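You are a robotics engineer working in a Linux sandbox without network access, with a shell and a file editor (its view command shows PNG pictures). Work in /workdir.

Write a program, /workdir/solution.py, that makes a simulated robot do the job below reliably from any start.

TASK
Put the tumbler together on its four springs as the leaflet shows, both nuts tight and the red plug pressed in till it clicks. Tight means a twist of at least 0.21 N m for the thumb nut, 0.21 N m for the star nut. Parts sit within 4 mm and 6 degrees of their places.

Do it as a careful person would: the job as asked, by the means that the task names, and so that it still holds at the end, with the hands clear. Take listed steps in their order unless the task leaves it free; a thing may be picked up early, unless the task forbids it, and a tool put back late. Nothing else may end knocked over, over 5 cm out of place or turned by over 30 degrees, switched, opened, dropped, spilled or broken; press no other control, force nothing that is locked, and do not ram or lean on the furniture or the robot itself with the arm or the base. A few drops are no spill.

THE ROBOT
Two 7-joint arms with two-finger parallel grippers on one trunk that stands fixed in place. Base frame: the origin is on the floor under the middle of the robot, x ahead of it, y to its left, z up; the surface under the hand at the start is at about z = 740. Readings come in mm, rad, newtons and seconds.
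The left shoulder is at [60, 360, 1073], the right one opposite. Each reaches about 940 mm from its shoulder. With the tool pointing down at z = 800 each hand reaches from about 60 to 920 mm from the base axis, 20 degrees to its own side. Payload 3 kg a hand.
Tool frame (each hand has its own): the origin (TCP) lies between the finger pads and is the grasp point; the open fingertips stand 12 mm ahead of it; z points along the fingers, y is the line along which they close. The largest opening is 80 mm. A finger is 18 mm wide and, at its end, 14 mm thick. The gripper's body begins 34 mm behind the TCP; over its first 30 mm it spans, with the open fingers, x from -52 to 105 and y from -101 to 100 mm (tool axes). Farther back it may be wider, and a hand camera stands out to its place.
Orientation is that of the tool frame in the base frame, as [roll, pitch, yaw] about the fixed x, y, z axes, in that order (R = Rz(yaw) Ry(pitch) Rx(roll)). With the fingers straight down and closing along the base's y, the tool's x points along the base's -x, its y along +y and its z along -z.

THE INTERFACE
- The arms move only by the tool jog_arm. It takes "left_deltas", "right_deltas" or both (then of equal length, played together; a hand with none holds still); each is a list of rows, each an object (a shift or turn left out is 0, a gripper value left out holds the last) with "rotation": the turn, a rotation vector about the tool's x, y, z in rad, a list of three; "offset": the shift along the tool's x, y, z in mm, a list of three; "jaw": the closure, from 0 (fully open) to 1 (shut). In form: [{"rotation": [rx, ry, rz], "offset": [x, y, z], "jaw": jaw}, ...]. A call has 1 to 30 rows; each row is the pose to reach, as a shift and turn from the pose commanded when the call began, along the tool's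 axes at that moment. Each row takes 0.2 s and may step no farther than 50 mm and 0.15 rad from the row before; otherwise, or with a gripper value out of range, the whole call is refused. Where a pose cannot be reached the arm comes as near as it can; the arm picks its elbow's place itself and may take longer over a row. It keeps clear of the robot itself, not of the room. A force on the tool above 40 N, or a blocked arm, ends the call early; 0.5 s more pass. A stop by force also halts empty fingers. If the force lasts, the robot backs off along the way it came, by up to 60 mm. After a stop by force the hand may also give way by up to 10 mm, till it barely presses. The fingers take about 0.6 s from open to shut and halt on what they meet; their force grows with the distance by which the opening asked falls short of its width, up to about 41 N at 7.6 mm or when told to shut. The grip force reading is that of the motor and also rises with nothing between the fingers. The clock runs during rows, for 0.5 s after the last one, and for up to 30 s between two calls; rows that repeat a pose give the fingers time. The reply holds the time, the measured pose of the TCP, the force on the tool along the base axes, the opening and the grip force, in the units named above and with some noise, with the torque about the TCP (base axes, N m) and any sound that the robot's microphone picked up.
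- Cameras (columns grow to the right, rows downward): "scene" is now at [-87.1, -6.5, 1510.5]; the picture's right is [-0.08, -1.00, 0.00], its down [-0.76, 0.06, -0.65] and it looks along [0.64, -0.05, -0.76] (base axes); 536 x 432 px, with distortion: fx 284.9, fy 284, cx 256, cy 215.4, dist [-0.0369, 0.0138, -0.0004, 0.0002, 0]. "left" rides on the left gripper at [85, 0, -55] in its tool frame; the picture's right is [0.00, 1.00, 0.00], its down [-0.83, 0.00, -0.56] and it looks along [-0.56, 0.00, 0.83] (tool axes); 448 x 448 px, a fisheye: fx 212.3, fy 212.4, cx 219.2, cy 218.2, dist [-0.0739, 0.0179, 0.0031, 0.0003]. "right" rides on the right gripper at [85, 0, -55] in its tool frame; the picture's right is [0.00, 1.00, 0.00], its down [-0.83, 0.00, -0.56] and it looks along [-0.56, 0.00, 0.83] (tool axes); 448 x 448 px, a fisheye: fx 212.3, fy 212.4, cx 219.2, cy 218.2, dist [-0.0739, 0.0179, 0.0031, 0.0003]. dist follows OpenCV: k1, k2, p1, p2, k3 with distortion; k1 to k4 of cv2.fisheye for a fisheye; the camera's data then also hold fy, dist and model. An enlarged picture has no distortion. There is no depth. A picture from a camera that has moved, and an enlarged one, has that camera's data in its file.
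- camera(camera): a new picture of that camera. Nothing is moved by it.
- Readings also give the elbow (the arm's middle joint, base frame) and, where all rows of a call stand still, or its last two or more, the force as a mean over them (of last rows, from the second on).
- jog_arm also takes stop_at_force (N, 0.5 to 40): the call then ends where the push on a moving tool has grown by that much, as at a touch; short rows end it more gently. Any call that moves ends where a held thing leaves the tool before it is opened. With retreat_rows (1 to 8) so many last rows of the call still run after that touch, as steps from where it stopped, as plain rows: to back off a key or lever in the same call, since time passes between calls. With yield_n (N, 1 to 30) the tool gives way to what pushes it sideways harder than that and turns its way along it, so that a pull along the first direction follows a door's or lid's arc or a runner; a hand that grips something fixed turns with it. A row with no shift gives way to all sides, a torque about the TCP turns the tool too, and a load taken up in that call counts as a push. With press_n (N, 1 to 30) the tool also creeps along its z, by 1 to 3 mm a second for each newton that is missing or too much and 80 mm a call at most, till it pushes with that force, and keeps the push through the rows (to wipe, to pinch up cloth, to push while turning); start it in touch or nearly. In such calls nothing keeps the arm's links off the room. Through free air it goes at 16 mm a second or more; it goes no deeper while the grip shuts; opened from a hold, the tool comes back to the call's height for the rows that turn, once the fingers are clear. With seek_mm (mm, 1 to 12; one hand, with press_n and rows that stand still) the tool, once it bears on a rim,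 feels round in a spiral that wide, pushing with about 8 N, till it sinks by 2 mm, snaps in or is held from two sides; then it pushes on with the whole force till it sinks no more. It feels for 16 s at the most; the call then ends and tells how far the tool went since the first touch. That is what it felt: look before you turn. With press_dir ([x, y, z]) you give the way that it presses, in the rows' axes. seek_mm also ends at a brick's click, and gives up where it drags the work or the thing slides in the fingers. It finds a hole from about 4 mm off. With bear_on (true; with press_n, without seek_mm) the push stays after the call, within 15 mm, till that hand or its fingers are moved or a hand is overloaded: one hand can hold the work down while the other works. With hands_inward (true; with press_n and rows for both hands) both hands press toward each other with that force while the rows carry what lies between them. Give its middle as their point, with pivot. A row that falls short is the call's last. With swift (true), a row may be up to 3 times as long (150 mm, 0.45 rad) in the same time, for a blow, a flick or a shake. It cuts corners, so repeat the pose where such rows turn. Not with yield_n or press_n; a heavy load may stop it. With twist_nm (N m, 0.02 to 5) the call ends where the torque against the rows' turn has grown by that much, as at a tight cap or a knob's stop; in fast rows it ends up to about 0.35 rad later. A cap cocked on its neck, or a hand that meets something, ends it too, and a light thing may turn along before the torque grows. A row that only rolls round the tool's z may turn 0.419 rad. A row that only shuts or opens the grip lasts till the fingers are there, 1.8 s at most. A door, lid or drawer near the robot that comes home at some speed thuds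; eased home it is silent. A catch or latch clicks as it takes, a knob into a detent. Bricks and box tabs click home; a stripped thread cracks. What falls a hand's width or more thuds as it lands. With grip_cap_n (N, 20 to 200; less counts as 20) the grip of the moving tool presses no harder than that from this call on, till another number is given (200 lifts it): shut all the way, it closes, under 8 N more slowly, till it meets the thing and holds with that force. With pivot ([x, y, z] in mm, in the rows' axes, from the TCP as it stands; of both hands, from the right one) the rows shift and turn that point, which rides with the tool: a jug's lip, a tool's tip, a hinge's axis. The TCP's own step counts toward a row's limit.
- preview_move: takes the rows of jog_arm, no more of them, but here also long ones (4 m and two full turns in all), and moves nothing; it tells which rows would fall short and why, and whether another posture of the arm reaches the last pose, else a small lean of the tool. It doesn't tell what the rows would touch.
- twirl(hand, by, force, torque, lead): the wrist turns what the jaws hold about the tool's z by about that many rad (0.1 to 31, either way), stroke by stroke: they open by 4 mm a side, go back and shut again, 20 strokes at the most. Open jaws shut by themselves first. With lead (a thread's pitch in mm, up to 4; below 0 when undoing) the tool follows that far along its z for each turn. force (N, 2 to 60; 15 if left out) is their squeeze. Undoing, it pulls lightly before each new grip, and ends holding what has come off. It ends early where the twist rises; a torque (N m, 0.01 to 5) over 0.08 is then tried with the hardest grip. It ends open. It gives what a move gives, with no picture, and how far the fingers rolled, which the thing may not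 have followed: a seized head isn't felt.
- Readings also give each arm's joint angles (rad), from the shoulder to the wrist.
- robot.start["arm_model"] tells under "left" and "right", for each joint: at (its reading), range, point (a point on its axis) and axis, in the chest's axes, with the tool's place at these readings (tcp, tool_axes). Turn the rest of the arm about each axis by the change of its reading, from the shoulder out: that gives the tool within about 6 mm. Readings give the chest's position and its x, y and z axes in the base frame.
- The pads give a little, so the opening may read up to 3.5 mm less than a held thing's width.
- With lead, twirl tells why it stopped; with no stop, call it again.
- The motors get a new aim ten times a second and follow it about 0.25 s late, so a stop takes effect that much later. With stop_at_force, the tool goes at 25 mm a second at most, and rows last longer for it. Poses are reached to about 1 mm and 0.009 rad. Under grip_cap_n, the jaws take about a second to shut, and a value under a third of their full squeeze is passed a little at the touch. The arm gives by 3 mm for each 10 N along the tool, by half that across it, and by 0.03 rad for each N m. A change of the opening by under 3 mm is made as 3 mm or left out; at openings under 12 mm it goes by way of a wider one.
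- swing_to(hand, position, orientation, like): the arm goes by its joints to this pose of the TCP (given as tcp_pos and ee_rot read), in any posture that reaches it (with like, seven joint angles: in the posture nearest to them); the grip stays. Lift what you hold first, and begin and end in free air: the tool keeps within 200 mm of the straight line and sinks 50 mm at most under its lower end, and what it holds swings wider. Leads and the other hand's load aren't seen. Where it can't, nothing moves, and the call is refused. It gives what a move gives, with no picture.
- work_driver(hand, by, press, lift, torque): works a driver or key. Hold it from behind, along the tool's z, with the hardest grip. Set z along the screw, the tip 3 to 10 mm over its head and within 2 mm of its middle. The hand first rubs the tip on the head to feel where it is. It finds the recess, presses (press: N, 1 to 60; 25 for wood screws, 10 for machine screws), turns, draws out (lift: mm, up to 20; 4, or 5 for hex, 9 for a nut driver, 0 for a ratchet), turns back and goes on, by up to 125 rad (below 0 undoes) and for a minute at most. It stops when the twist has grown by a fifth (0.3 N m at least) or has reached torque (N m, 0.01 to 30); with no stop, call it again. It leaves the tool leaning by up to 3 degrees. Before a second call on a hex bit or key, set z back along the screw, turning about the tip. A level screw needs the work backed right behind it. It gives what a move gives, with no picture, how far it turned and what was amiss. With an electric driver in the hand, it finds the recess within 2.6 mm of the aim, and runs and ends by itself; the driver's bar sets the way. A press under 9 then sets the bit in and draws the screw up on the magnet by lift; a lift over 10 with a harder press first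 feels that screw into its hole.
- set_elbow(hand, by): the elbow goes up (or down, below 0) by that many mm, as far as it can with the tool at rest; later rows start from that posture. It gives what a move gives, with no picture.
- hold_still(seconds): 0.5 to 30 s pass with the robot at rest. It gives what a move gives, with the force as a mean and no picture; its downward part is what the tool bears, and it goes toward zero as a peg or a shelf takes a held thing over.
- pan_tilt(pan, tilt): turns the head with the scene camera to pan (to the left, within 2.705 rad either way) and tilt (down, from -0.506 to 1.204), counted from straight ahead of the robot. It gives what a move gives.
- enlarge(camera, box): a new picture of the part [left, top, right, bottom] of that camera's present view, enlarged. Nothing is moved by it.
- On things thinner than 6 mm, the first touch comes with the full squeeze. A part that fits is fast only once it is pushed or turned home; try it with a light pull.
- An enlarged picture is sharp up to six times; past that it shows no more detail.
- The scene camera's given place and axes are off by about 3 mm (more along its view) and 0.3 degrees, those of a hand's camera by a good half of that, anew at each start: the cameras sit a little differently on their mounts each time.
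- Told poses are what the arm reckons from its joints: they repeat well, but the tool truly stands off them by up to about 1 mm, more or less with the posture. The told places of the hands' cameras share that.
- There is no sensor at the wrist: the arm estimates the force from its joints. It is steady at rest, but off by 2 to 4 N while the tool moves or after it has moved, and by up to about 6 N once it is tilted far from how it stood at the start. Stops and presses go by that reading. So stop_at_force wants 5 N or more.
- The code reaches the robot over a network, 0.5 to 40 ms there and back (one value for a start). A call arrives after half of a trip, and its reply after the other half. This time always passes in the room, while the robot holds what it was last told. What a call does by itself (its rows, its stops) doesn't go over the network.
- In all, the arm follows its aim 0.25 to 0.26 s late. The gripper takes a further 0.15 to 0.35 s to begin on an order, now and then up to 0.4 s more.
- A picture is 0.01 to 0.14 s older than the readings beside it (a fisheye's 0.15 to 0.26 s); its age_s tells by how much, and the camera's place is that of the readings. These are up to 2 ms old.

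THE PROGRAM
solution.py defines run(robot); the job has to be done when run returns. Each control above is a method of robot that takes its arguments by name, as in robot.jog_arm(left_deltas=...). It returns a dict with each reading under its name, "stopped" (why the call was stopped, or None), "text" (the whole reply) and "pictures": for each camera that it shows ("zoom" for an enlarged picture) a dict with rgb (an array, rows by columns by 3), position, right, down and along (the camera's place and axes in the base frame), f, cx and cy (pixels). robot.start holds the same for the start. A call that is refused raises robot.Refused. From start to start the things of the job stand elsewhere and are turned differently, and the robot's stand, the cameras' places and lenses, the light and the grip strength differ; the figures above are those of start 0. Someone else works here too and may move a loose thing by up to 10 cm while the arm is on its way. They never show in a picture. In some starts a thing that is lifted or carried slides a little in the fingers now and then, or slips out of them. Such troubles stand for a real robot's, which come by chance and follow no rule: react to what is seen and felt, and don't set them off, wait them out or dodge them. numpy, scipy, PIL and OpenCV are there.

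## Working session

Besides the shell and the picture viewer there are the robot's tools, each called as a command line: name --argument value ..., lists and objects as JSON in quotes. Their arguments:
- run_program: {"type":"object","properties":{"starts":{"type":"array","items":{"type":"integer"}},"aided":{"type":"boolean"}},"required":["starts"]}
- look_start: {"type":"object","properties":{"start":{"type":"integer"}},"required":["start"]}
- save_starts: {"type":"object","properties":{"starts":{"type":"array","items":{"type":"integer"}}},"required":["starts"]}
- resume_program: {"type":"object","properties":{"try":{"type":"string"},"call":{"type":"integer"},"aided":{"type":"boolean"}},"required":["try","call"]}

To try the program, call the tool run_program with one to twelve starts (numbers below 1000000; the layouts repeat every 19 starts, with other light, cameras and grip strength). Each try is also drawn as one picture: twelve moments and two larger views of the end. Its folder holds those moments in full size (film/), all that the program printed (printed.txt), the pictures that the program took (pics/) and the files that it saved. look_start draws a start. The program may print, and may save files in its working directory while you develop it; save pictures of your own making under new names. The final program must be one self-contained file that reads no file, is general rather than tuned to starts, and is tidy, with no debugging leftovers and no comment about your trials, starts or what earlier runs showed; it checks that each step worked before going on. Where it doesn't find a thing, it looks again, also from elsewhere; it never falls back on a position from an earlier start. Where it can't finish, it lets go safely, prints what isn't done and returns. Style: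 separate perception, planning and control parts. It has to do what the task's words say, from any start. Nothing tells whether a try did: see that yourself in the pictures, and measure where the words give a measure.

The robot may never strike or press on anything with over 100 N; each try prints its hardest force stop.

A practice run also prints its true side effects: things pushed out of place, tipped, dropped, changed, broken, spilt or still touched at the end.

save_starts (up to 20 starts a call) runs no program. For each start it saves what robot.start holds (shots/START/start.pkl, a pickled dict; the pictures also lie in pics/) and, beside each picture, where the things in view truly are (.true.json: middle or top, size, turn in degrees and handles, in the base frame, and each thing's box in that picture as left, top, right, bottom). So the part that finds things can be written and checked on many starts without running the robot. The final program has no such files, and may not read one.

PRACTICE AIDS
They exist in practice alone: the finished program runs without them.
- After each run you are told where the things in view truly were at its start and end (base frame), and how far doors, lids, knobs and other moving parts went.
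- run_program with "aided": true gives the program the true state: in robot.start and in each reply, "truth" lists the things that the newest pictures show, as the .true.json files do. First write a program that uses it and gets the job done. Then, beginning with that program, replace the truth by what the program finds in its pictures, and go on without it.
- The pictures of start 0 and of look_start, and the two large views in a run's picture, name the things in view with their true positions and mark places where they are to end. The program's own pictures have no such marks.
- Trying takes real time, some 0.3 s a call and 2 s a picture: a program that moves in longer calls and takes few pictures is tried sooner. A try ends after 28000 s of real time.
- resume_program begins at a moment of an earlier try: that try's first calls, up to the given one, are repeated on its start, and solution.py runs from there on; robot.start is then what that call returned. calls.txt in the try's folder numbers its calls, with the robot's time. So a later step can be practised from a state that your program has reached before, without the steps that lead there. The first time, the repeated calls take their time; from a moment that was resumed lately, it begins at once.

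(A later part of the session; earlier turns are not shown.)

```bash
cd /workdir; grep -h ROW runs/042_*/log.txt | sed 's/^#[0-9]* ROW //; s/  */ /g' | sort -k6,6n | cut -c1-190
```

```text
left [410.92 -4.06 890. 0. -0.49 -2.91] bend 0.64 q [ 0.62 0.31 0.07 2.15 0.43 1.04 -2.5 ] sw -0.04 swing True -0.02 down -0.02 set -0.02 down -0.01 set -0.01 err 0.5
left [418.68 -16.21 890. 0. -0.49 0.33] bend 0.07 q [ 0.51 0.21 0.36 2.36 -0.99 0.64 2.03] sw -0.12 swing True -0.07 down 0.02 set 0.01 down 0.13 set 0.13 err 0.8
left [468.81 45.27 890. 0. -0.49 -2.87] bend 0.69 q [ 0.36 0.35 0.19 2.08 0.33 1.08 -2.52] sw -0.0 swing True -0.0 down 0.01 set 0.01 down 0.04 set 0.04 err 0.5
left [508.98 112.94 890. 0. -0.49 -3.44] bend 0.86 q [ 0.43 0.41 0.04 1.95 0.07 1.26 -3. ] sw 0.04 swing True -0.0 down -0.0 set 0.0 down 0.01 set 0.01 err 0.5
left [718. 200. 890. 0. -0.49 1.13] bend 0.47 q [ 0.58 0.62 -0.29 1.73 -0.45 0.82 1.79] sw 0.13 swing True -0.08 down -0.09 set -0.09 down -0.12 set -0.12 err 0.7
left [718. 200. 890. 0. -0.49 1.13] bend 0.47 q [ 0.58 0.62 -0.29 1.74 -0.45 0.81 1.79] sw 0.1 swing True -0.08 down -0.1 set -0.1 down -0.13 set -0.13 err 0.2
left [726.49 82.21 890. 0. -0.49 0.51] bend 0.28 q [ 0.74 0.67 -0.34 1.72 -0.39 0.55 1.32] sw -0.13 swing True -0.11 down -0.13 set -0.13 down -0.17 set -0.17 err 0.4
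right [448.32 -27.25 890. 0. -0.49 3.31] bend 0.81 q [ 0.5 0.39 0.14 2. 0.18 1.2 -2.76] sw -0.04 swing True -0.02 down -0.01 set -0.02 down -0.04 set -0.04 err 0.5
right [586.11 39.38 890. 0. -0.49 2.44] bend 0.68 q [ 0.38 0.65 0.19 1.62 0.39 1.07 -2.12] sw -0.01 swing True -0.04 down -0.05 set -0.05 down -0.08 set -0.07 err 0.5
left [462.18 198.87 890. 0. -0.28 0.78] bend 0.03 q [ 0.1 -0.01 0.3 2.65 -0.6 0.46 1.72] sw -0.03 swing True -0.12 down -0.08 set -0.08 down 0.02 set 0.02 err 0.6
left [495.92 69.32 890. 0. -0.28 0.21] bend 0.05 q [ 0.34 0.19 0.24 2.41 -0.63 0.42 1.35] sw -0.07 swing True -0.05 down 0.0 set 0.0 down 0.09 set 0.09 err 0.2
left [507.06 180.9 890. 0. -0.28 -1.76] bend 0.2 q [ 0.57 0.12 -0.23 2.46 0.56 0.59 -1.89] sw 0.17 swing True 0.06 down 0.02 set 0.02 down -0.06 set -0.06 err 0.5
left [542.2 1.74 890. 0. -0.28 0.8 ] bend 0.42 q [ 0.8 0.4 -0.12 2.04 -0.36 0.72 1.77] sw 0.02 swing True 0.02 down -0.0 set -0.0 down -0.01 set -0.01 err 0.5
left [555.59 36.88 890. 0. -0.28 -0.71] bend 0.04 q [ 0.37 0.33 0.2 2.26 -0.06 0.28 -0.1 ] sw -0.01 swing True -0.01 down 0.03 set 0.03 down 0.07 set 0.07 err 0.2
left [572.27 12.29 890. 0. -0.28 -0.24] bend 0.12 q [ 0.56 0.38 0.04 2.15 -0.3 0.36 0.61] sw 0.02 swing True 0.02 down 0.03 set 0.03 down 0.04 set 0.04 err 0.3
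left [618.52 110.9 890. 0. -0.28 0.16] bend 0.15 q [ 0.44 0.37 -0.02 2.15 -0.37 0.41 0.9 ] sw 0.01 swing True 0.01 down 0.02 set 0.02 down 0.03 set 0.03 err 0.6
left [655.62 189.68 890. 0. -0.28 -3.3 ] bend 0.82 q [ 0.22 0.58 0.06 1.68 0. 1.16 -3.02] sw 0.01 swing True 0.01 down 0.02 set 0.02 down 0.03 set 0.03 err 0.4
left [664.63 47.68 890. 0. -0.28 -2.42] bend 0.73 q [ 0.32 0.68 0.12 1.55 0.21 1.04 -2.12] sw 0.02 swing True 0.02 down 0.04 set 0.04 down 0.05 set 0.05 err 0.4
left [665.94 -43.27 890. 0. -0.28 -1.76] bend 0.57 q [ 0.42 0.72 0.15 1.53 0.23 0.82 -1.38] sw 0.0 swing True 0.04 down 0.05 set 0.05 down 0.07 set 0.07 err 0.6
left [702.99 131.73 890. 0. -0.28 -1.66] bend 0.53 q [ 0.12 0.6 0.2 1.72 0.23 0.78 -1.54] sw 0.05 swing True 0.05 down 0.06 set 0.06 down 0.09 set 0.09 err 0.8
left [710.81 -52.59 890. 0. -0.28 -1.48] bend 0.59 q [ 0.43 0.83 0.13 1.35 0.19 0.81 -1.09] sw 0.2 swing True 0.04 down 0.06 set 0.05 down 0.07 set 0.07 err 0.1
right [433.41 -4.68 890. 0. -0.28 2.1 ] bend 0.24 q [ 0.86 0.2 -0.14 2.35 0.54 0.61 -1.83] sw 0.05 swing True -0.02 down 0.01 set 0.01 down 0.06 set 0.06 err 0.3
right [457.89 40.11 890. 0. -0.28 2.91] bend 0.6 q [ 0.59 0.38 0.15 2.04 0.22 0.9 -2.33] sw -0.06 swing True -0.01 down -0.03 set -0.03 down -0.04 set -0.03 err 0.6
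right [565.88 -23.04 890. 0. -0.28 2.57] bend 0.63 q [ 0.41 0.48 0.13 1.89 0.24 0.93 -2.2 ] sw -0.13 swing True -0.01 down -0.02 set -0.02 down -0.04 set -0.04 err 0.4
right [567.01 -31.69 890. 0. -0.28 3.2 ] bend 0.77 q [ 0.48 0.52 0.07 1.78 0.11 1.09 -2.72] sw -0.02 swing True -0.02 down -0.03 set -0.03 down -0.02 set -0.02 err 0.4
right [657.21 -40.86 890. 0. -0.28 1.73] bend 0.49 q [ 0.25 0.58 0.22 1.77 0.22 0.74 -1.46] sw 0.05 swing True -0.06 down -0.07 set -0.07 down -0.1 set -0.1 err 0.3
left [409.4 55.54 890. 0. 0. -2.92] bend 0.23 q [ 0.65 0.07 0.07 2.52 -0.02 0.55 -2.19] sw -0.04 swing True -0.02 down -0.01 set -0.01 down 0.01 set 0.01 err 0.4
left [445.83 120.1 890. 0. 0. -0.81] bend 0.22 q [ 0.56 0.05 -0.01 2.55 -0. 0.54 -0.26] sw 0.08 swing True 0.01 down 0.0 set 0.0 down 0.0 set -0.0 err 0.7
left [499.06 88.75 890. 0. 0. -1.54] bend 0.32 q [ 0.64 0.2 -0.08 2.34 0.02 0.6 -1. ] sw 0.01 swing True 0.01 down -0.0 set -0.0 down -0.02 set -0.02 err 0.4
left [512.89 52. 890. 0. 0. -2.31] bend 0.38 q [ 0.62 0.27 -0.02 2.23 0.01 0.64 -1.72] sw 0.0 swing True 0.0 down -0.0 set -0.0 down -0.01 set -0.01 err 0.5
left [526.79 126.16 890. 0. 0. -0.22] bend 0.33 q [ 0.42 0.21 0.05 2.32 -0.02 0.61 0.26] sw -0.0 swing True -0.0 down 0.0 set 0.0 down 0.01 set 0.01 err 0.3
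left [559.04 134.42 890. 0. 0. -2.1 ] bend 0.38 q [ 0.39 0.27 0.03 2.23 -0.02 0.64 -1.66] sw 0.0 swing True 0.0 down 0.0 set 0.0 down 0.01 set 0.01 err 0.4
left [584.74 23.69 890. 0. 0. 1.15] bend 0.51 q [ 0.58 0.45 -0.01 1.94 0. 0.75 1.72] sw -0.03 swing True -0.0 down -0.0 set -0.0 down -0.01 set -0.01 err 0.4
left [631.88 72.84 890. 0. 0. -2.36] bend 0.54 q [ 0.42 0.49 0.05 1.87 -0.03 0.78 -1.88] sw 0.07 swing True 0.01 down 0.02 set 0.02 down 0.03 set 0.03 err 0.6
right [ 404.4 -173.01 890. 0. 0.83 -0.52] bend 0.72 q [ 0.58 0.22 -0.33 2.35 0.62 1.32 0.36] sw -0.02 swing True -0.04 down 0.03 set 0.03 down 0.11 set 0.11 err 0.8
right [ 466.35 -183.81 890. 0. 0.42 0.56] bend 0.73 q [ 0.43 0.2 0. 2.27 -0.06 1.08 -0.1 ] sw -0.04 swing True -0.0 down -0.0 set -0.01 down -0.01 set -0.0 err 0.7
right [ 503.63 -101.64 890. 0. 0. 0.99] bend 0.32 q [ 0.52 0.19 0.01 2.35 -0.01 0.6 -0.46] sw -0.01 swing True -0.01 down 0.0 set 0.0 down -0.0 set -0.0 err 0.6
right [ 533.77 -163.72 890. 0. 0.42 1.47] bend 0.59 q [ 0.38 0.29 0.12 2.16 -0.46 0.98 -0.67] sw -0.02 swing True -0.02 down -0.04 set -0.04 down -0.07 set -0.07 err 0.4
right [ 551.98 -122.14 890. 0. 0.83 -0.36] bend 0.89 q [0.14 0.63 0.17 1.68 0.38 1.53 0.52] sw 0.08 swing True -0.03 down -0.04 set -0.04 down -0.05 set -0.05 err 0.5
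right [ 598.87 -159.35 890. 0. 0.42 0.38] bend 0.88 q [ 0.35 0.54 0.01 1.74 -0.01 1.29 -0.01] sw 0.25 swing True -0.0 down -0.0 set -0.0 down -0.01 set -0.01 err 0.4
right [ 652.02 -114.23 890. 0. 0.83 1.37] bend 0.85 q [ 0.68 0.88 -0.16 1.25 -0.45 1.62 -0.71] sw 0.05 swing True 0.24 down 0.22 set 0.22 down 0.25 set 0.07 err 0.4
right [ 710.31 -197.43 890. 0. 0. 0.95] bend 0.6 q [ 0.23 0.58 0.02 1.72 -0.02 0.84 -0.69] sw 0.2 swing True -0.01 down -0.01 set -0.01 down -0.01 set -0.01 err 0.4
right [ 718. -200. 890. 0. -0.49 -1.13] bend 0.47 q [ 0.58 0.62 -0.29 1.74 -0.45 0.81 1.79] sw -0.1 swing True 0.08 down 0.1 set 0.1 down 0.13 set 0.13 err 0.3
right [ 718. -200. 890. 0. -0.49 -1.13] bend 0.47 q [ 0.58 0.62 -0.29 1.74 -0.45 0.82 1.79] sw -0.13 swing True 0.08 down 0.09 set 0.09 down 0.12 set 0.12 err 0.4
right [ 718.45 -150.27 890. 0. -0.28 2.83] bend 0.88 q [ 0.19 0.79 0.11 1.33 0.08 1.26 -2.59] sw 0.1 swing True -0.05 down -0.05 set -0.05 down -0.07 set -0.07 err 0.6
right [ 719.21 -141.46 890. 0. 0.42 2.65] bend 0.24 q [ 0.56 0.58 -0.24 1.84 -0.41 0.49 -1.93] sw 0.01 swing True 0.04 down 0.04 set 0.04 down 0.09 set 0.09 err 0.6
right [502.03 24.45 890. 0. 0. 2.48] bend 0.45 q [ 0.69 0.36 0.02 2.09 -0.01 0.7 -1.76] sw -0.02 swing True 0.0 down -0.0 set -0.0 down -0.01 set -0.01 err 0.3
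right [563.82 -71.04 890. 0. 0. 1.26] bend 0.44 q [ 0.5 0.35 0.02 2.11 -0.01 0.68 -0.73] sw 0.05 swing True 0.0 down -0.0 set -0.0 down -0.01 set -0.01 err 0.9
right [578.05 -43.57 890. 0. 0. 2.81] bend 0.48 q [ 0.53 0.41 0.01 2. -0.01 0.73 -2.25] sw -0.03 swing True -0.01 down -0.0 set -0.0 down -0.01 set -0.01 err 0.7
right [583.52 -20.05 890. 0. 0. -0.21] bend 0.51 q [ 0.56 0.46 0.01 1.93 -0.01 0.75 0.8 ] sw 0.03 swing True -0.0 down -0.01 set -0.0 down -0.01 set -0.0 err 0.3
right [585.07 -11.29 890. 0. 0. 3.01] bend 0.52 q [ 0.57 0.47 0.02 1.91 -0.01 0.76 -2.43] sw -0.07 swing True -0.01 down -0.02 set -0.02 down -0.01 set -0.01 err 0.8
right [616.46 -24.68 890. 0. 0. 2.08] bend 0.56 q [ 0.54 0.52 0.01 1.82 -0. 0.79 -1.54] sw 0.09 swing True 0.01 down 0.0 set 0.0 down -0.0 set -0.0 err 0.7
right [632.61 -35.97 890. 0. 0. 1.02] bend 0.58 q [ 0.49 0.55 0.03 1.78 -0.02 0.82 -0.5 ] sw 0.13 swing True -0.01 down -0.01 set -0.01 down -0.02 set -0.02 err 0.5
right [632.93 5.82 890. 0. 0. 3.13] bend 0.62 q [ 0.54 0.61 0.04 1.68 -0.02 0.86 -2.55] sw -0.23 swing True -0.02 down -0.03 set -0.02 down -0.02 set -0.02 err 0.6
left [471.06 177.79 890. 0. 0.42 -1.8 ] bend 0.36 q [ 0.27 0.11 0.26 2.46 -0.61 0.81 -0.8 ] sw 0.05 swing True -0.07 down -0.02 set -0.02 down 0.06 set 0.06 err 0.3
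left [496.28 194.48 890. 0. 0.42 0.2 ] bend 0.7 q [ 0.53 0.24 -0.24 2.23 0.29 1.07 0.3 ] sw -0.0 swing True -0.0 down -0.03 set -0.03 down -0.08 set -0.08 err 0.6
left [528.01 151.92 890. 0. 0.42 -1.1 ] bend 0.72 q [ 0.51 0.34 -0.02 2.08 -0.26 1.09 -0.44] sw 0.01 swing True 0.01 down 0.01 set 0.02 down 0.02 set 0.02 err 0.5
left [560.21 191.56 890. 0. 0.42 -0.31] bend 0.83 q [ 0.3 0.42 0.02 1.94 -0.01 1.21 0.02] sw 0.0 swing True 0.0 down 0.01 set 0.01 down 0.01 set 0.01 err 0.5
left [572.06 40.97 890. 0. 0.42 -1.45] bend 0.77 q [ 0.62 0.55 0.03 1.75 -0.34 1.17 -0.62] sw 0.04 swing True 0.04 down 0.04 set 0.04 down 0.05 set 0.05 err 0.2
left [576.35 -34.35 890. 0. 0.42 -0.08] bend 0.91 q [0.52 0.74 0.11 1.41 0.14 1.36 0.47] sw -0.3 swing True 0.05 down 0.05 set 0.04 down 0.06 set 0.06 err 0.6
left [578.88 192.53 890. 0. 0.42 -0.83] bend 0.8 q [ 0.42 0.44 -0.06 1.92 -0.17 1.17 -0.37] sw 0.01 swing True 0.01 down 0.01 set 0.01 down -0.01 set -0.01 err 0.4
left [595.8 166.6 890. 0. 0.42 -1.53] bend 0.62 q [ 0.63 0.42 -0.2 1.99 -0.35 0.97 -0.86] sw 0.03 swing True -0.01 down -0.02 set -0.02 down -0.05 set -0.05 err 0.5
left [610.99 191.94 890. 0. 0.42 0.17] bend 0.84 q [0.18 0.53 0.08 1.77 0.14 1.24 0.36] sw -0.03 swing True -0.0 down -0.0 set -0.0 down 0.02 set 0.02 err 0.5
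left [668.49 87.24 890. 0. 0.42 0.14] bend 0.93 q [0.32 0.8 0.07 1.3 0.16 1.41 0.46] sw -0.24 swing True 0.02 down 0.02 set 0.02 down 0.03 set 0.03 err 0.3
right [436.02 -24.38 890. 0. 0.42 0.57] bend 0.8 q [0.67 0.35 0.04 2.05 0.04 1.16 0.12] sw -0.01 swing True -0.01 down -0.0 set -0.0 down -0.01 set -0.01 err 0.3
right [439.72 -94.08 890. 0. 0.42 0.92] bend 0.74 q [ 0.54 0.25 0.11 2.21 -0.15 1.1 -0.17] sw -0.0 swing True -0.01 down -0.02 set -0.02 down -0.04 set -0.04 err 0.3
right [547.15 40.99 890. 0. 0.42 -0.75] bend 0.59 q [0.37 0.54 0.25 1.82 0.35 0.93 1.11] sw 0.11 swing True -0.06 down -0.07 set -0.07 down -0.1 set -0.1 err 0.4
right [547.28 -2.97 890. 0. 0.42 0.02] bend 0.85 q [0.48 0.59 0.1 1.67 0.17 1.25 0.48] sw 0.06 swing True -0.02 down -0.02 set -0.02 down -0.03 set -0.03 err 0.4
right [563.49 22.68 890. 0. 0.42 1.31] bend 0.87 q [ 0.73 0.67 -0.02 1.53 -0.23 1.3 -0.5 ] sw -0.15 swing True -0.03 down -0.01 set -0.01 down -0.01 set -0.01 err 0.7
right [580.63 -88.83 890. 0. 0.42 -0.68] bend 0.65 q [0.21 0.47 0.19 1.91 0.34 1.01 0.86] sw 0.12 swing True -0.02 down -0.04 set -0.04 down -0.05 set -0.05 err 0.5
left [415.29 80.91 890. 0. 0.7 0.43] bend 0.66 q [ 0.66 0.27 -0.19 2.24 0.62 1.21 0.49] sw -0.03 swing True -0.01 down -0.05 set -0.05 down -0.1 set -0.09 err 0.9
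left [519.68 140.74 890. 0. 0.7 -1.33] bend 0.81 q [ 0.65 0.44 -0.05 1.96 -0.43 1.33 -0.5 ] sw 0.09 swing True 0.02 down 0.02 set 0.02 down 0.02 set 0.02 err 0.5
left [580.59 115.04 890. 0. 0.7 -1.11] bend 0.92 q [ 0.71 0.67 -0.19 1.58 -0.25 1.51 -0.5 ] sw -0.01 swing True -0.08 down -0.08 set -0.08 down -0.09 set -0.08 err 0.4
left [609.92 58.72 890. 0. 0.7 -1.29] bend 0.91 q [ 0.86 0.83 -0.33 1.34 -0.2 1.55 -0.66] sw 0.1 swing True -0.19 down -0.18 set -0.18 down -0.21 set -0.21 err 0.7
left [737.67 167.39 890. 0. 0.7 -2.15] bend 0.36 q [ 0.66 0.69 -0.32 1.66 -0.69 0.83 -1.25] sw 0.06 swing True -0.1 down -0.12 set -0.11 down -0.14 set -0.14 err 0.4
right [412.36 -9.69 890. 0. 0.7 0.92] bend 0.96 q [ 0.77 0.51 0.04 1.82 -0.09 1.51 -0.06] sw -0.04 swing True -0.04 down -0.02 set -0.02 down -0.03 set -0.03 err 0.7
right [417.19 41.53 890. 0. 0.7 1.61] bend 0.87 q [ 1.15 0.54 -0.19 1.8 -0.31 1.4 -0.51] sw 0.05 swing True 0.05 down 0.06 set 0.05 down 0.06 set 0.06 err 0.4
right [474.2 54.56 890. 0. 0.7 -0.24] bend 0.8 q [0.41 0.62 0.26 1.7 0.39 1.33 0.7 ] sw 0.06 swing True -0.07 down -0.08 set -0.08 down -0.11 set -0.11 err 0.5
right [480.7 -53.85 890. 0. 0.7 1.12] bend 0.93 q [ 0.7 0.54 0.03 1.77 -0.27 1.49 -0.28] sw 0.08 swing True -0.04 down -0.04 set -0.04 down -0.05 set -0.05 err 0.5
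right [665.34 11.35 890. 0. 0.7 2.65] bend 0.19 q [ 0.92 0.66 -0.33 1.74 -0.79 0.64 -1.35] sw -0.11 swing True 0.18 down 0.22 set 0.1 down 0.13 set 0.13 err 0.7
left [402.84 84.17 890. 0. 0.83 -1.83] bend 0.67 q [ 0.64 0.29 0.29 2.24 -0.72 1.32 -0.44] sw 0.01 swing True 0.01 down 0.06 set 0.06 down 0.13 set 0.13 err 0.9
left [592.69 7.73 890. 0. 0.83 -2.42] bend 0.26 q [ 1.1 0.57 -0.39 1.9 -0.88 0.85 -1. ] sw 0.1 swing True -0.06 down -0.09 set -0.09 down -0.15 set -0.15 err 0.5
right [456.61 -1.25 890. 0. 0.83 1.72] bend 0.82 q [ 1.19 0.57 -0.3 1.82 -0.42 1.4 -0.62] sw -0.12 swing True 0.06 down 0.07 set 0.08 down 0.11 set 0.11 err 0.4
right [571.2 46.3 890. 0. 0.83 2.73] bend 0.06 q [ 1.17 0.55 -0.41 1.95 -1.04 0.67 -1.04] sw -0.02 swing True 0.05 down 0.08 set 0.08 down 0.14 set 0.14 err 0.4
right [579.7 -14.79 890. 0. 0.83 1.56] bend 0.85 q [ 0.95 0.83 -0.26 1.37 -0.39 1.56 -0.72] sw 0.06 swing True 0.14 down 0.14 set 0.14 down 0.14 set 0.14 err 0.4
right [583.04 -5.86 890. 0. 0.83 1.78] bend 0.76 q [ 1.02 0.77 -0.3 1.5 -0.49 1.4 -0.83] sw -0.02 swing True 0.13 down 0.13 set 0.13 down 0.15 set 0.16 err 0.6
right [606.75 -55.28 890. 0. 0.83 2.37] bend 0.22 q [ 1.05 0.53 -0.42 1.96 -0.91 0.82 -0.99] sw -0.04 swing True 0.05 down 0.08 set 0.08 down 0.14 set 0.15 err 0.8
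right [619.41 -72.34 890. 0. 0.83 2.27] bend 0.29 q [ 0.73 0.53 -0.09 1.9 -1.01 0.98 -0.91] sw -0.08 swing True 0.07 down 0.1 set 0.1 down 0.16 set -0.01 err 0.4
```

```bash
cd /workdir; wc -l src/*.py; cat src/a_head.py
```

```text
  257 src/a_head.py
  355 src/b_perception.py
  386 src/c_planning.py
  195 src/d_control.py
  529 src/e_job.py
 1722 total
"""Puts the vibratory tumbler together, in the order that its leaflet shows.

The file has five parts: the parts list, perception, planning, control and the job itself.
Lengths are in mm, angles in rad. A pose is [x, y, z, roll, pitch, yaw]. A part's frame has its
origin in the middle of its foot. A hand's frame has its origin at the TCP, z toward the wrist,
y along the jaws' travel and x away from the camera: with no roll or pitch the fingers point down.
"""
import itertools
from dataclasses import dataclass, field, replace

import cv2
import numpy as np
from scipy import ndimage, optimize
from scipy.spatial.transform import Rotation


class Mishap(Exception):
    """A step went wrong in a way that a fresh look may mend. The upset part may have fallen over."""

    def __init__(self, message, upset=None):
        super().__init__(message)
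        self.upset = upset


class Failure(Exception):
    """The job cannot be finished."""


def pose_at(x=0.0, y=0.0, z=0.0, roll=0.0, pitch=0.0, yaw=0.0):
    return np.array([x, y, z, roll, pitch, yaw], float)


def axes_of(pose):
    return Rotation.from_euler("xyz", pose[..., 3:]).as_matrix()


def place(pose, points):
    """Points of the pose's own frame, in the frame that the pose is given in."""
    return np.asarray(points, float) @ axes_of(pose).T + pose[:3]


def compose(outer, inner):
    angles = Rotation.from_matrix(axes_of(outer) @ axes_of(inner)).as_euler("xyz")
    angles[2] = nearest_angle(angles[2], outer[5] + inner[5])
    return np.r_[place(outer, inner[:3]), angles]


def invert(pose):
    axes = axes_of(pose).T
    return np.r_[-axes @ pose[:3], Rotation.from_matrix(axes).as_euler("xyz")]


def raised(pose, by):
    return pose + pose_at(z=by)


def at_height(pose, z):
    return raised(pose, z - pose[2])


def heading(angle):
    return np.array([np.cos(angle), np.sin(angle)])


def unit(vectors):
    return vectors / np.linalg.norm(vectors, axis=-1, keepdims=True)


def square_to(direction, vectors):
    return vectors - direction * np.sum(vectors * direction, -1, keepdims=True)


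def apart(a, b):
    """The level distance between two places."""
    return float(np.hypot(a[0] - b[0], a[1] - b[1]))


def nearest_angle(angle, to, period=2 * np.pi):
    return angle + period * np.round((to - angle) / period)


# ---------------------------------------------------------------------------------------------
# The parts list
# ---------------------------------------------------------------------------------------------
# An edge takes the camera's place in the part's frame and gives points and their tangents.

def ring(radius, z, at=(0, 0), count=40, lobes=0.0):
    """A level circle that is seen all round; lobes is the depth of a six-fold ripple."""
    angles = np.linspace(0, 2 * np.pi, count, endpoint=False)

    def curve(a):
        r = radius + lobes * np.cos(6 * a)
        return np.c_[at[0] + r * np.cos(a), at[1] + r * np.sin(a), np.full(count, z)]

    traced = curve(angles), curve(angles + 0.01) - curve(angles - 0.01)
    return lambda eye: traced


def arc(radius, z, count=20):
    """The side of a low circle that faces the camera; it is hidden from straight above."""
    def trace(eye):
        shown = count if np.hypot(*eye[:2]) > radius + 15 else 0
        a = np.arctan2(eye[1], eye[0]) + np.linspace(-1.2, 1.2, shown)
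        return np.c_[radius * np.cos(a), radius * np.sin(a), np.full(shown, z)], np.c_[-np.sin(a), np.cos(a), 0 * a]
    return trace


def flanks(low, high, at=(0, 0), count=8):
    """The two outlines of a round wall between the circles low and high, each (radius, z)."""
    def trace(eye):
        shown = count if apart(eye, at) > high[0] + 15 else 0
        toward = np.arctan2(eye[1] - at[1], eye[0] - at[0])
        ends = np.array([[[*(at + radius * heading(toward + side)), z] for radius, z in (low, high)]
                         for side in (np.pi / 2, -np.pi / 2)])
        return (np.linspace(ends[:, 0], ends[:, 1], shown).reshape(-1, 3),
                np.tile(ends[:, 1] - ends[:, 0], (shown, 1)))
    return trace


def solid(profile, frame, lobes):
    """The rims and flanks of a turned part that stands in this frame, as far as it does not hide them itself."""
    (radii, heights), axes = np.transpose(profile), axes_of(frame)
    edges = [ring(radius, z, count=8 + int(2.5 * radius), lobes=lobes * (radius == radii.max()))
             for radius, z in profile]
    edges += [flanks(low, high, count=int((high[1] - low[1]) / 1.5))
              for low, high in zip(profile, profile[1:]) if high[1] - low[1] > 3]

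    def trace(eye):
        eye = (eye - frame[:3]) @ axes
        points, tangents = (np.vstack(arrays) for arrays in zip(*(edge(eye) for edge in edges)))
        x, y, z = (points + np.reshape([1, 2, 4, 7, 11, 16, 22], (-1, 1, 1)) * unit(eye - points)).T
        shown = (np.hypot(x, y) >= np.interp(z, heights, radii, 0, 0) - 0.3 - lobes).all(1)
        return points[shown] @ axes.T + frame[:3], tangents[shown] @ axes.T
    return trace


@dataclass(frozen=True, eq=False)
class Part:
    name: str
    bulk: tuple            # (radius, top) of the cylinders that enclose it, the widest first
    edges: tuple           # what a camera sees of it from above
    face: tuple            # (radius, z) of a circle on which its colour shows
    tint: tuple            # log red/green, green/blue and brightness there, less the table's
    grip_z: float = 0.0    # the TCP above its foot
    grip_width: float = 0.0
    grip_aside: float = 0.0
    endwise: bool = False  # whether the jaws take it by its ends
    squeeze: float = 200.0
    dome: float = 0.0      # how far its top bulges above its wall
    period: float = 0.0    # the turn after which it looks the same; 0 if it is round
    profile: tuple = ()    # (radius, z) along its outside, from the foot up
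    tilts: tuple = ()      # at which it can come to rest after a fall, in degrees
    upright: "Thing" = None    # of a fallen part: the part itself, with its pose in this one's frame

    @property
    def kind(self):
        return self if self.upright is None else self.upright.part

    @property
    def tilt(self):
        return 0.0 if self.upright is None else self.upright.pose[4]

    @property
    def aslant(self):
        return 0 < self.tilt < np.pi

    @property
    def radius(self):
        return self.bulk[0][0]

    @property
    def wall(self):
        """The top of the wall that the fingers take."""
        return self.height - self.dome

    @property
    def height(self):
        return self.bulk[-1][1]


PEGS = [42 * heading(np.pi / 4 + k * np.pi / 2) for k in range(4)]
PEG_TOP = 73.0
FILLER = (40.0, 0.0)
ROD_TOP = 112.0

BASE = Part("base", ((70, 60),),
            (ring(67.5, 58.5, count=60), *(ring(3.5, PEG_TOP, at, 16) for at in PEGS)),
            face=(58, 60), tint=(0.03, 0.8, 0.3), period=np.pi / 2)
SPRING = Part("spring", ((9.5, 30.5),),
              (ring(9.3, 30), ring(6.9, 30), flanks((9.4, 2), (9.4, 29)), arc(9.4, 1)),
              face=(8.3, 22), tint=(-0.16, -0.31, -0.05), grip_z=29, grip_width=19, squeeze=20,
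              profile=tuple((9, z) for z in np.linspace(0, 29.5, 18)), tilts=(90,))
PLATE = Part("plate", ((58, 14), (8, 45), (4, ROD_TOP)),
             (ring(58.1, 14.2, count=80), flanks((3, 75), (3, 110))),
             face=(40, 14), tint=(-0.2, -0.35, 0.3), grip_z=100, grip_width=6)
BOWL = Part("bowl", ((68.5, 60),),
            (ring(68.2, 59.8, count=60), ring(64.6, 59.8, count=60), ring(16.2, 34.8), ring(8.7, 34.8)),
            face=(40, 20), tint=(-0.55, -0.92, -0.7), grip_z=63, grip_width=4.5, grip_aside=66.4)
CLAMP_WASHER = Part("clamp washer", ((16, 9),), (ring(4.6, 8.5), ring(16.1, 6)),
                    face=(10, 8), tint=(-0.19, -0.34, 0.3), grip_z=13.7, grip_width=30, squeeze=20, dome=3,
                    profile=((4.6, 0), (16.1, 0), (16.1, 6), (4.6, 8.6)), tilts=(90, 180))
THUMB_NUT = Part("thumb nut", ((15, 14),), (ring(4.4, 13.8), ring(14.6, 13.4), arc(15, 4)),
                 face=(9, 14), tint=(0.05, 0.66, -0.03), grip_z=18, grip_width=30, squeeze=20,
                 profile=((4.4, 0), (9, 0), (9, 5), (15, 5), (15, 13.7), (4.4, 13.7)), tilts=(90, 180))
LID = Part("lid", ((71, 10), (13, 23.5)),
           (ring(71, 9.5, count=60), ring(12.8, 22.5), ring(3.4, 23.4, count=20), ring(8.7, 9.5, FILLER)),
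           face=(58, 9), tint=(-0.2, -0.36, 0.45), grip_z=22.5, grip_width=25.5, period=2 * np.pi)
RUBBER_WASHER = Part("rubber washer", ((12, 8),), (ring(3.6, 8.3), ring(12, 7.7), arc(12, 0.5)),
                     face=(8, 8), tint=(0.55, -0.06, -0.57), grip_z=13.7, grip_width=22, squeeze=20,
                     profile=((3.6, 0), (12, 0), (12, 8), (3.6, 8)), tilts=(90,))
STAR_NUT = Part("star nut", ((16, 19),), (ring(15, 18.5, count=72, lobes=1.0),),
                face=(9, 19), tint=(-0.18, -0.33, -0.82), grip_z=20, grip_width=31, squeeze=20, period=np.pi / 3,
                profile=((3.7, 0), (9, 0), (9, 6), (15.6, 7.3), (15.6, 17.5)), tilts=(48, 90, 180))
PLUG = Part("plug", ((12.5, 18),), (ring(12.2, 17.7), flanks((12.5, 7), (12.5, 17)), arc(12.5, 6)),
            face=(6, 18), tint=(0.92, -0.24, -0.72), grip_z=20, grip_width=24,
            profile=((7.3, 0), (8.5, 6), (12.5, 6), (12.5, 16.5), (11, 18)), tilts=(49, 90, 180))

PEG = Part("peg", ((6.5, PEG_TOP),), (ring(3.5, PEG_TOP, count=24),), face=(0, PEG_TOP), tint=(0, 0, 0))
ROD_EDGES = (ring(2.2, ROD_TOP, count=24), ring(3, ROD_TOP - 1, count=24))
BOSS_EDGES = (ring(8, 45, count=32),)     # round the rod's foot
FILLER_EDGES = (ring(8.7, 9.5),)
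PLATE_UNDERSIDE = (ring(58.1, 9, count=60),
                   *(edge for at in PEGS for edge in (flanks((6, 9), (6, 5), at, 4), flanks((6, 5), (3.3, 0), at, 5),
                                                      ring(3.3, 0, at, 8))))
LABEL_Z, LABEL_TURN = 25.0, -np.pi / 2   # the label's middle on the base's wall, seen from the filler's side


@dataclass(eq=False)
class Thing:
    """A part and where it is."""
    part: Part
    pose: np.ndarray


# The leaflet's steps: each part with its seat in the base's frame.
STEPS = (*(Thing(SPRING, pose_at(*at, 60)) for at in PEGS), Thing(PLATE, pose_at(z=80.5)), Thing(BOWL, pose_at(z=95)),
         Thing(CLAMP_WASHER, pose_at(z=130)), Thing(THUMB_NUT, pose_at(z=139)), Thing(LID, pose_at(z=149.8)),
         Thing(RUBBER_WASHER, pose_at(z=172.5)), Thing(STAR_NUT, pose_at(z=181)), Thing(PLUG, pose_at(*FILLER, 153)))
TURN_OF = {step.part: k for k, step in enumerate(STEPS)}     # the last step that takes such a part


def stance(part, tilt):
    """The part as it rests when tipped by tilt toward +x, with the middle of its widest wall above the origin."""
    radii, heights = np.transpose(part.profile)
    middle, level = heights[radii == radii.max()].mean(), tilt in (0, np.pi)
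    frame = pose_at(-middle * np.sin(tilt), 0, np.max(radii * np.sin(tilt) - heights * np.cos(tilt)), pitch=tilt)
    top, waist = frame[2] + np.max(radii * np.sin(tilt) + heights * np.cos(tilt)), frame[2] + middle * np.cos(tilt)
    return replace(part, bulk=((np.hypot(radii, (heights - middle) * np.sin(tilt)).max(), top),),
                   edges=(solid(part.profile, frame, 1.2 * (level and part is STAR_NUT)),),
                   face=(part.face[0] if level else 3.5, waist + 5), grip_z=waist + 2, dome=top - waist,
                   period=part.period if level else 2 * np.pi if 180 in part.tilts else np.pi,
                   upright=Thing(part, frame))


STANCES = {part: [stance(part, np.radians(tilt)) for tilt in (0, *part.tilts)] for part in TURN_OF if part.tilts}
```

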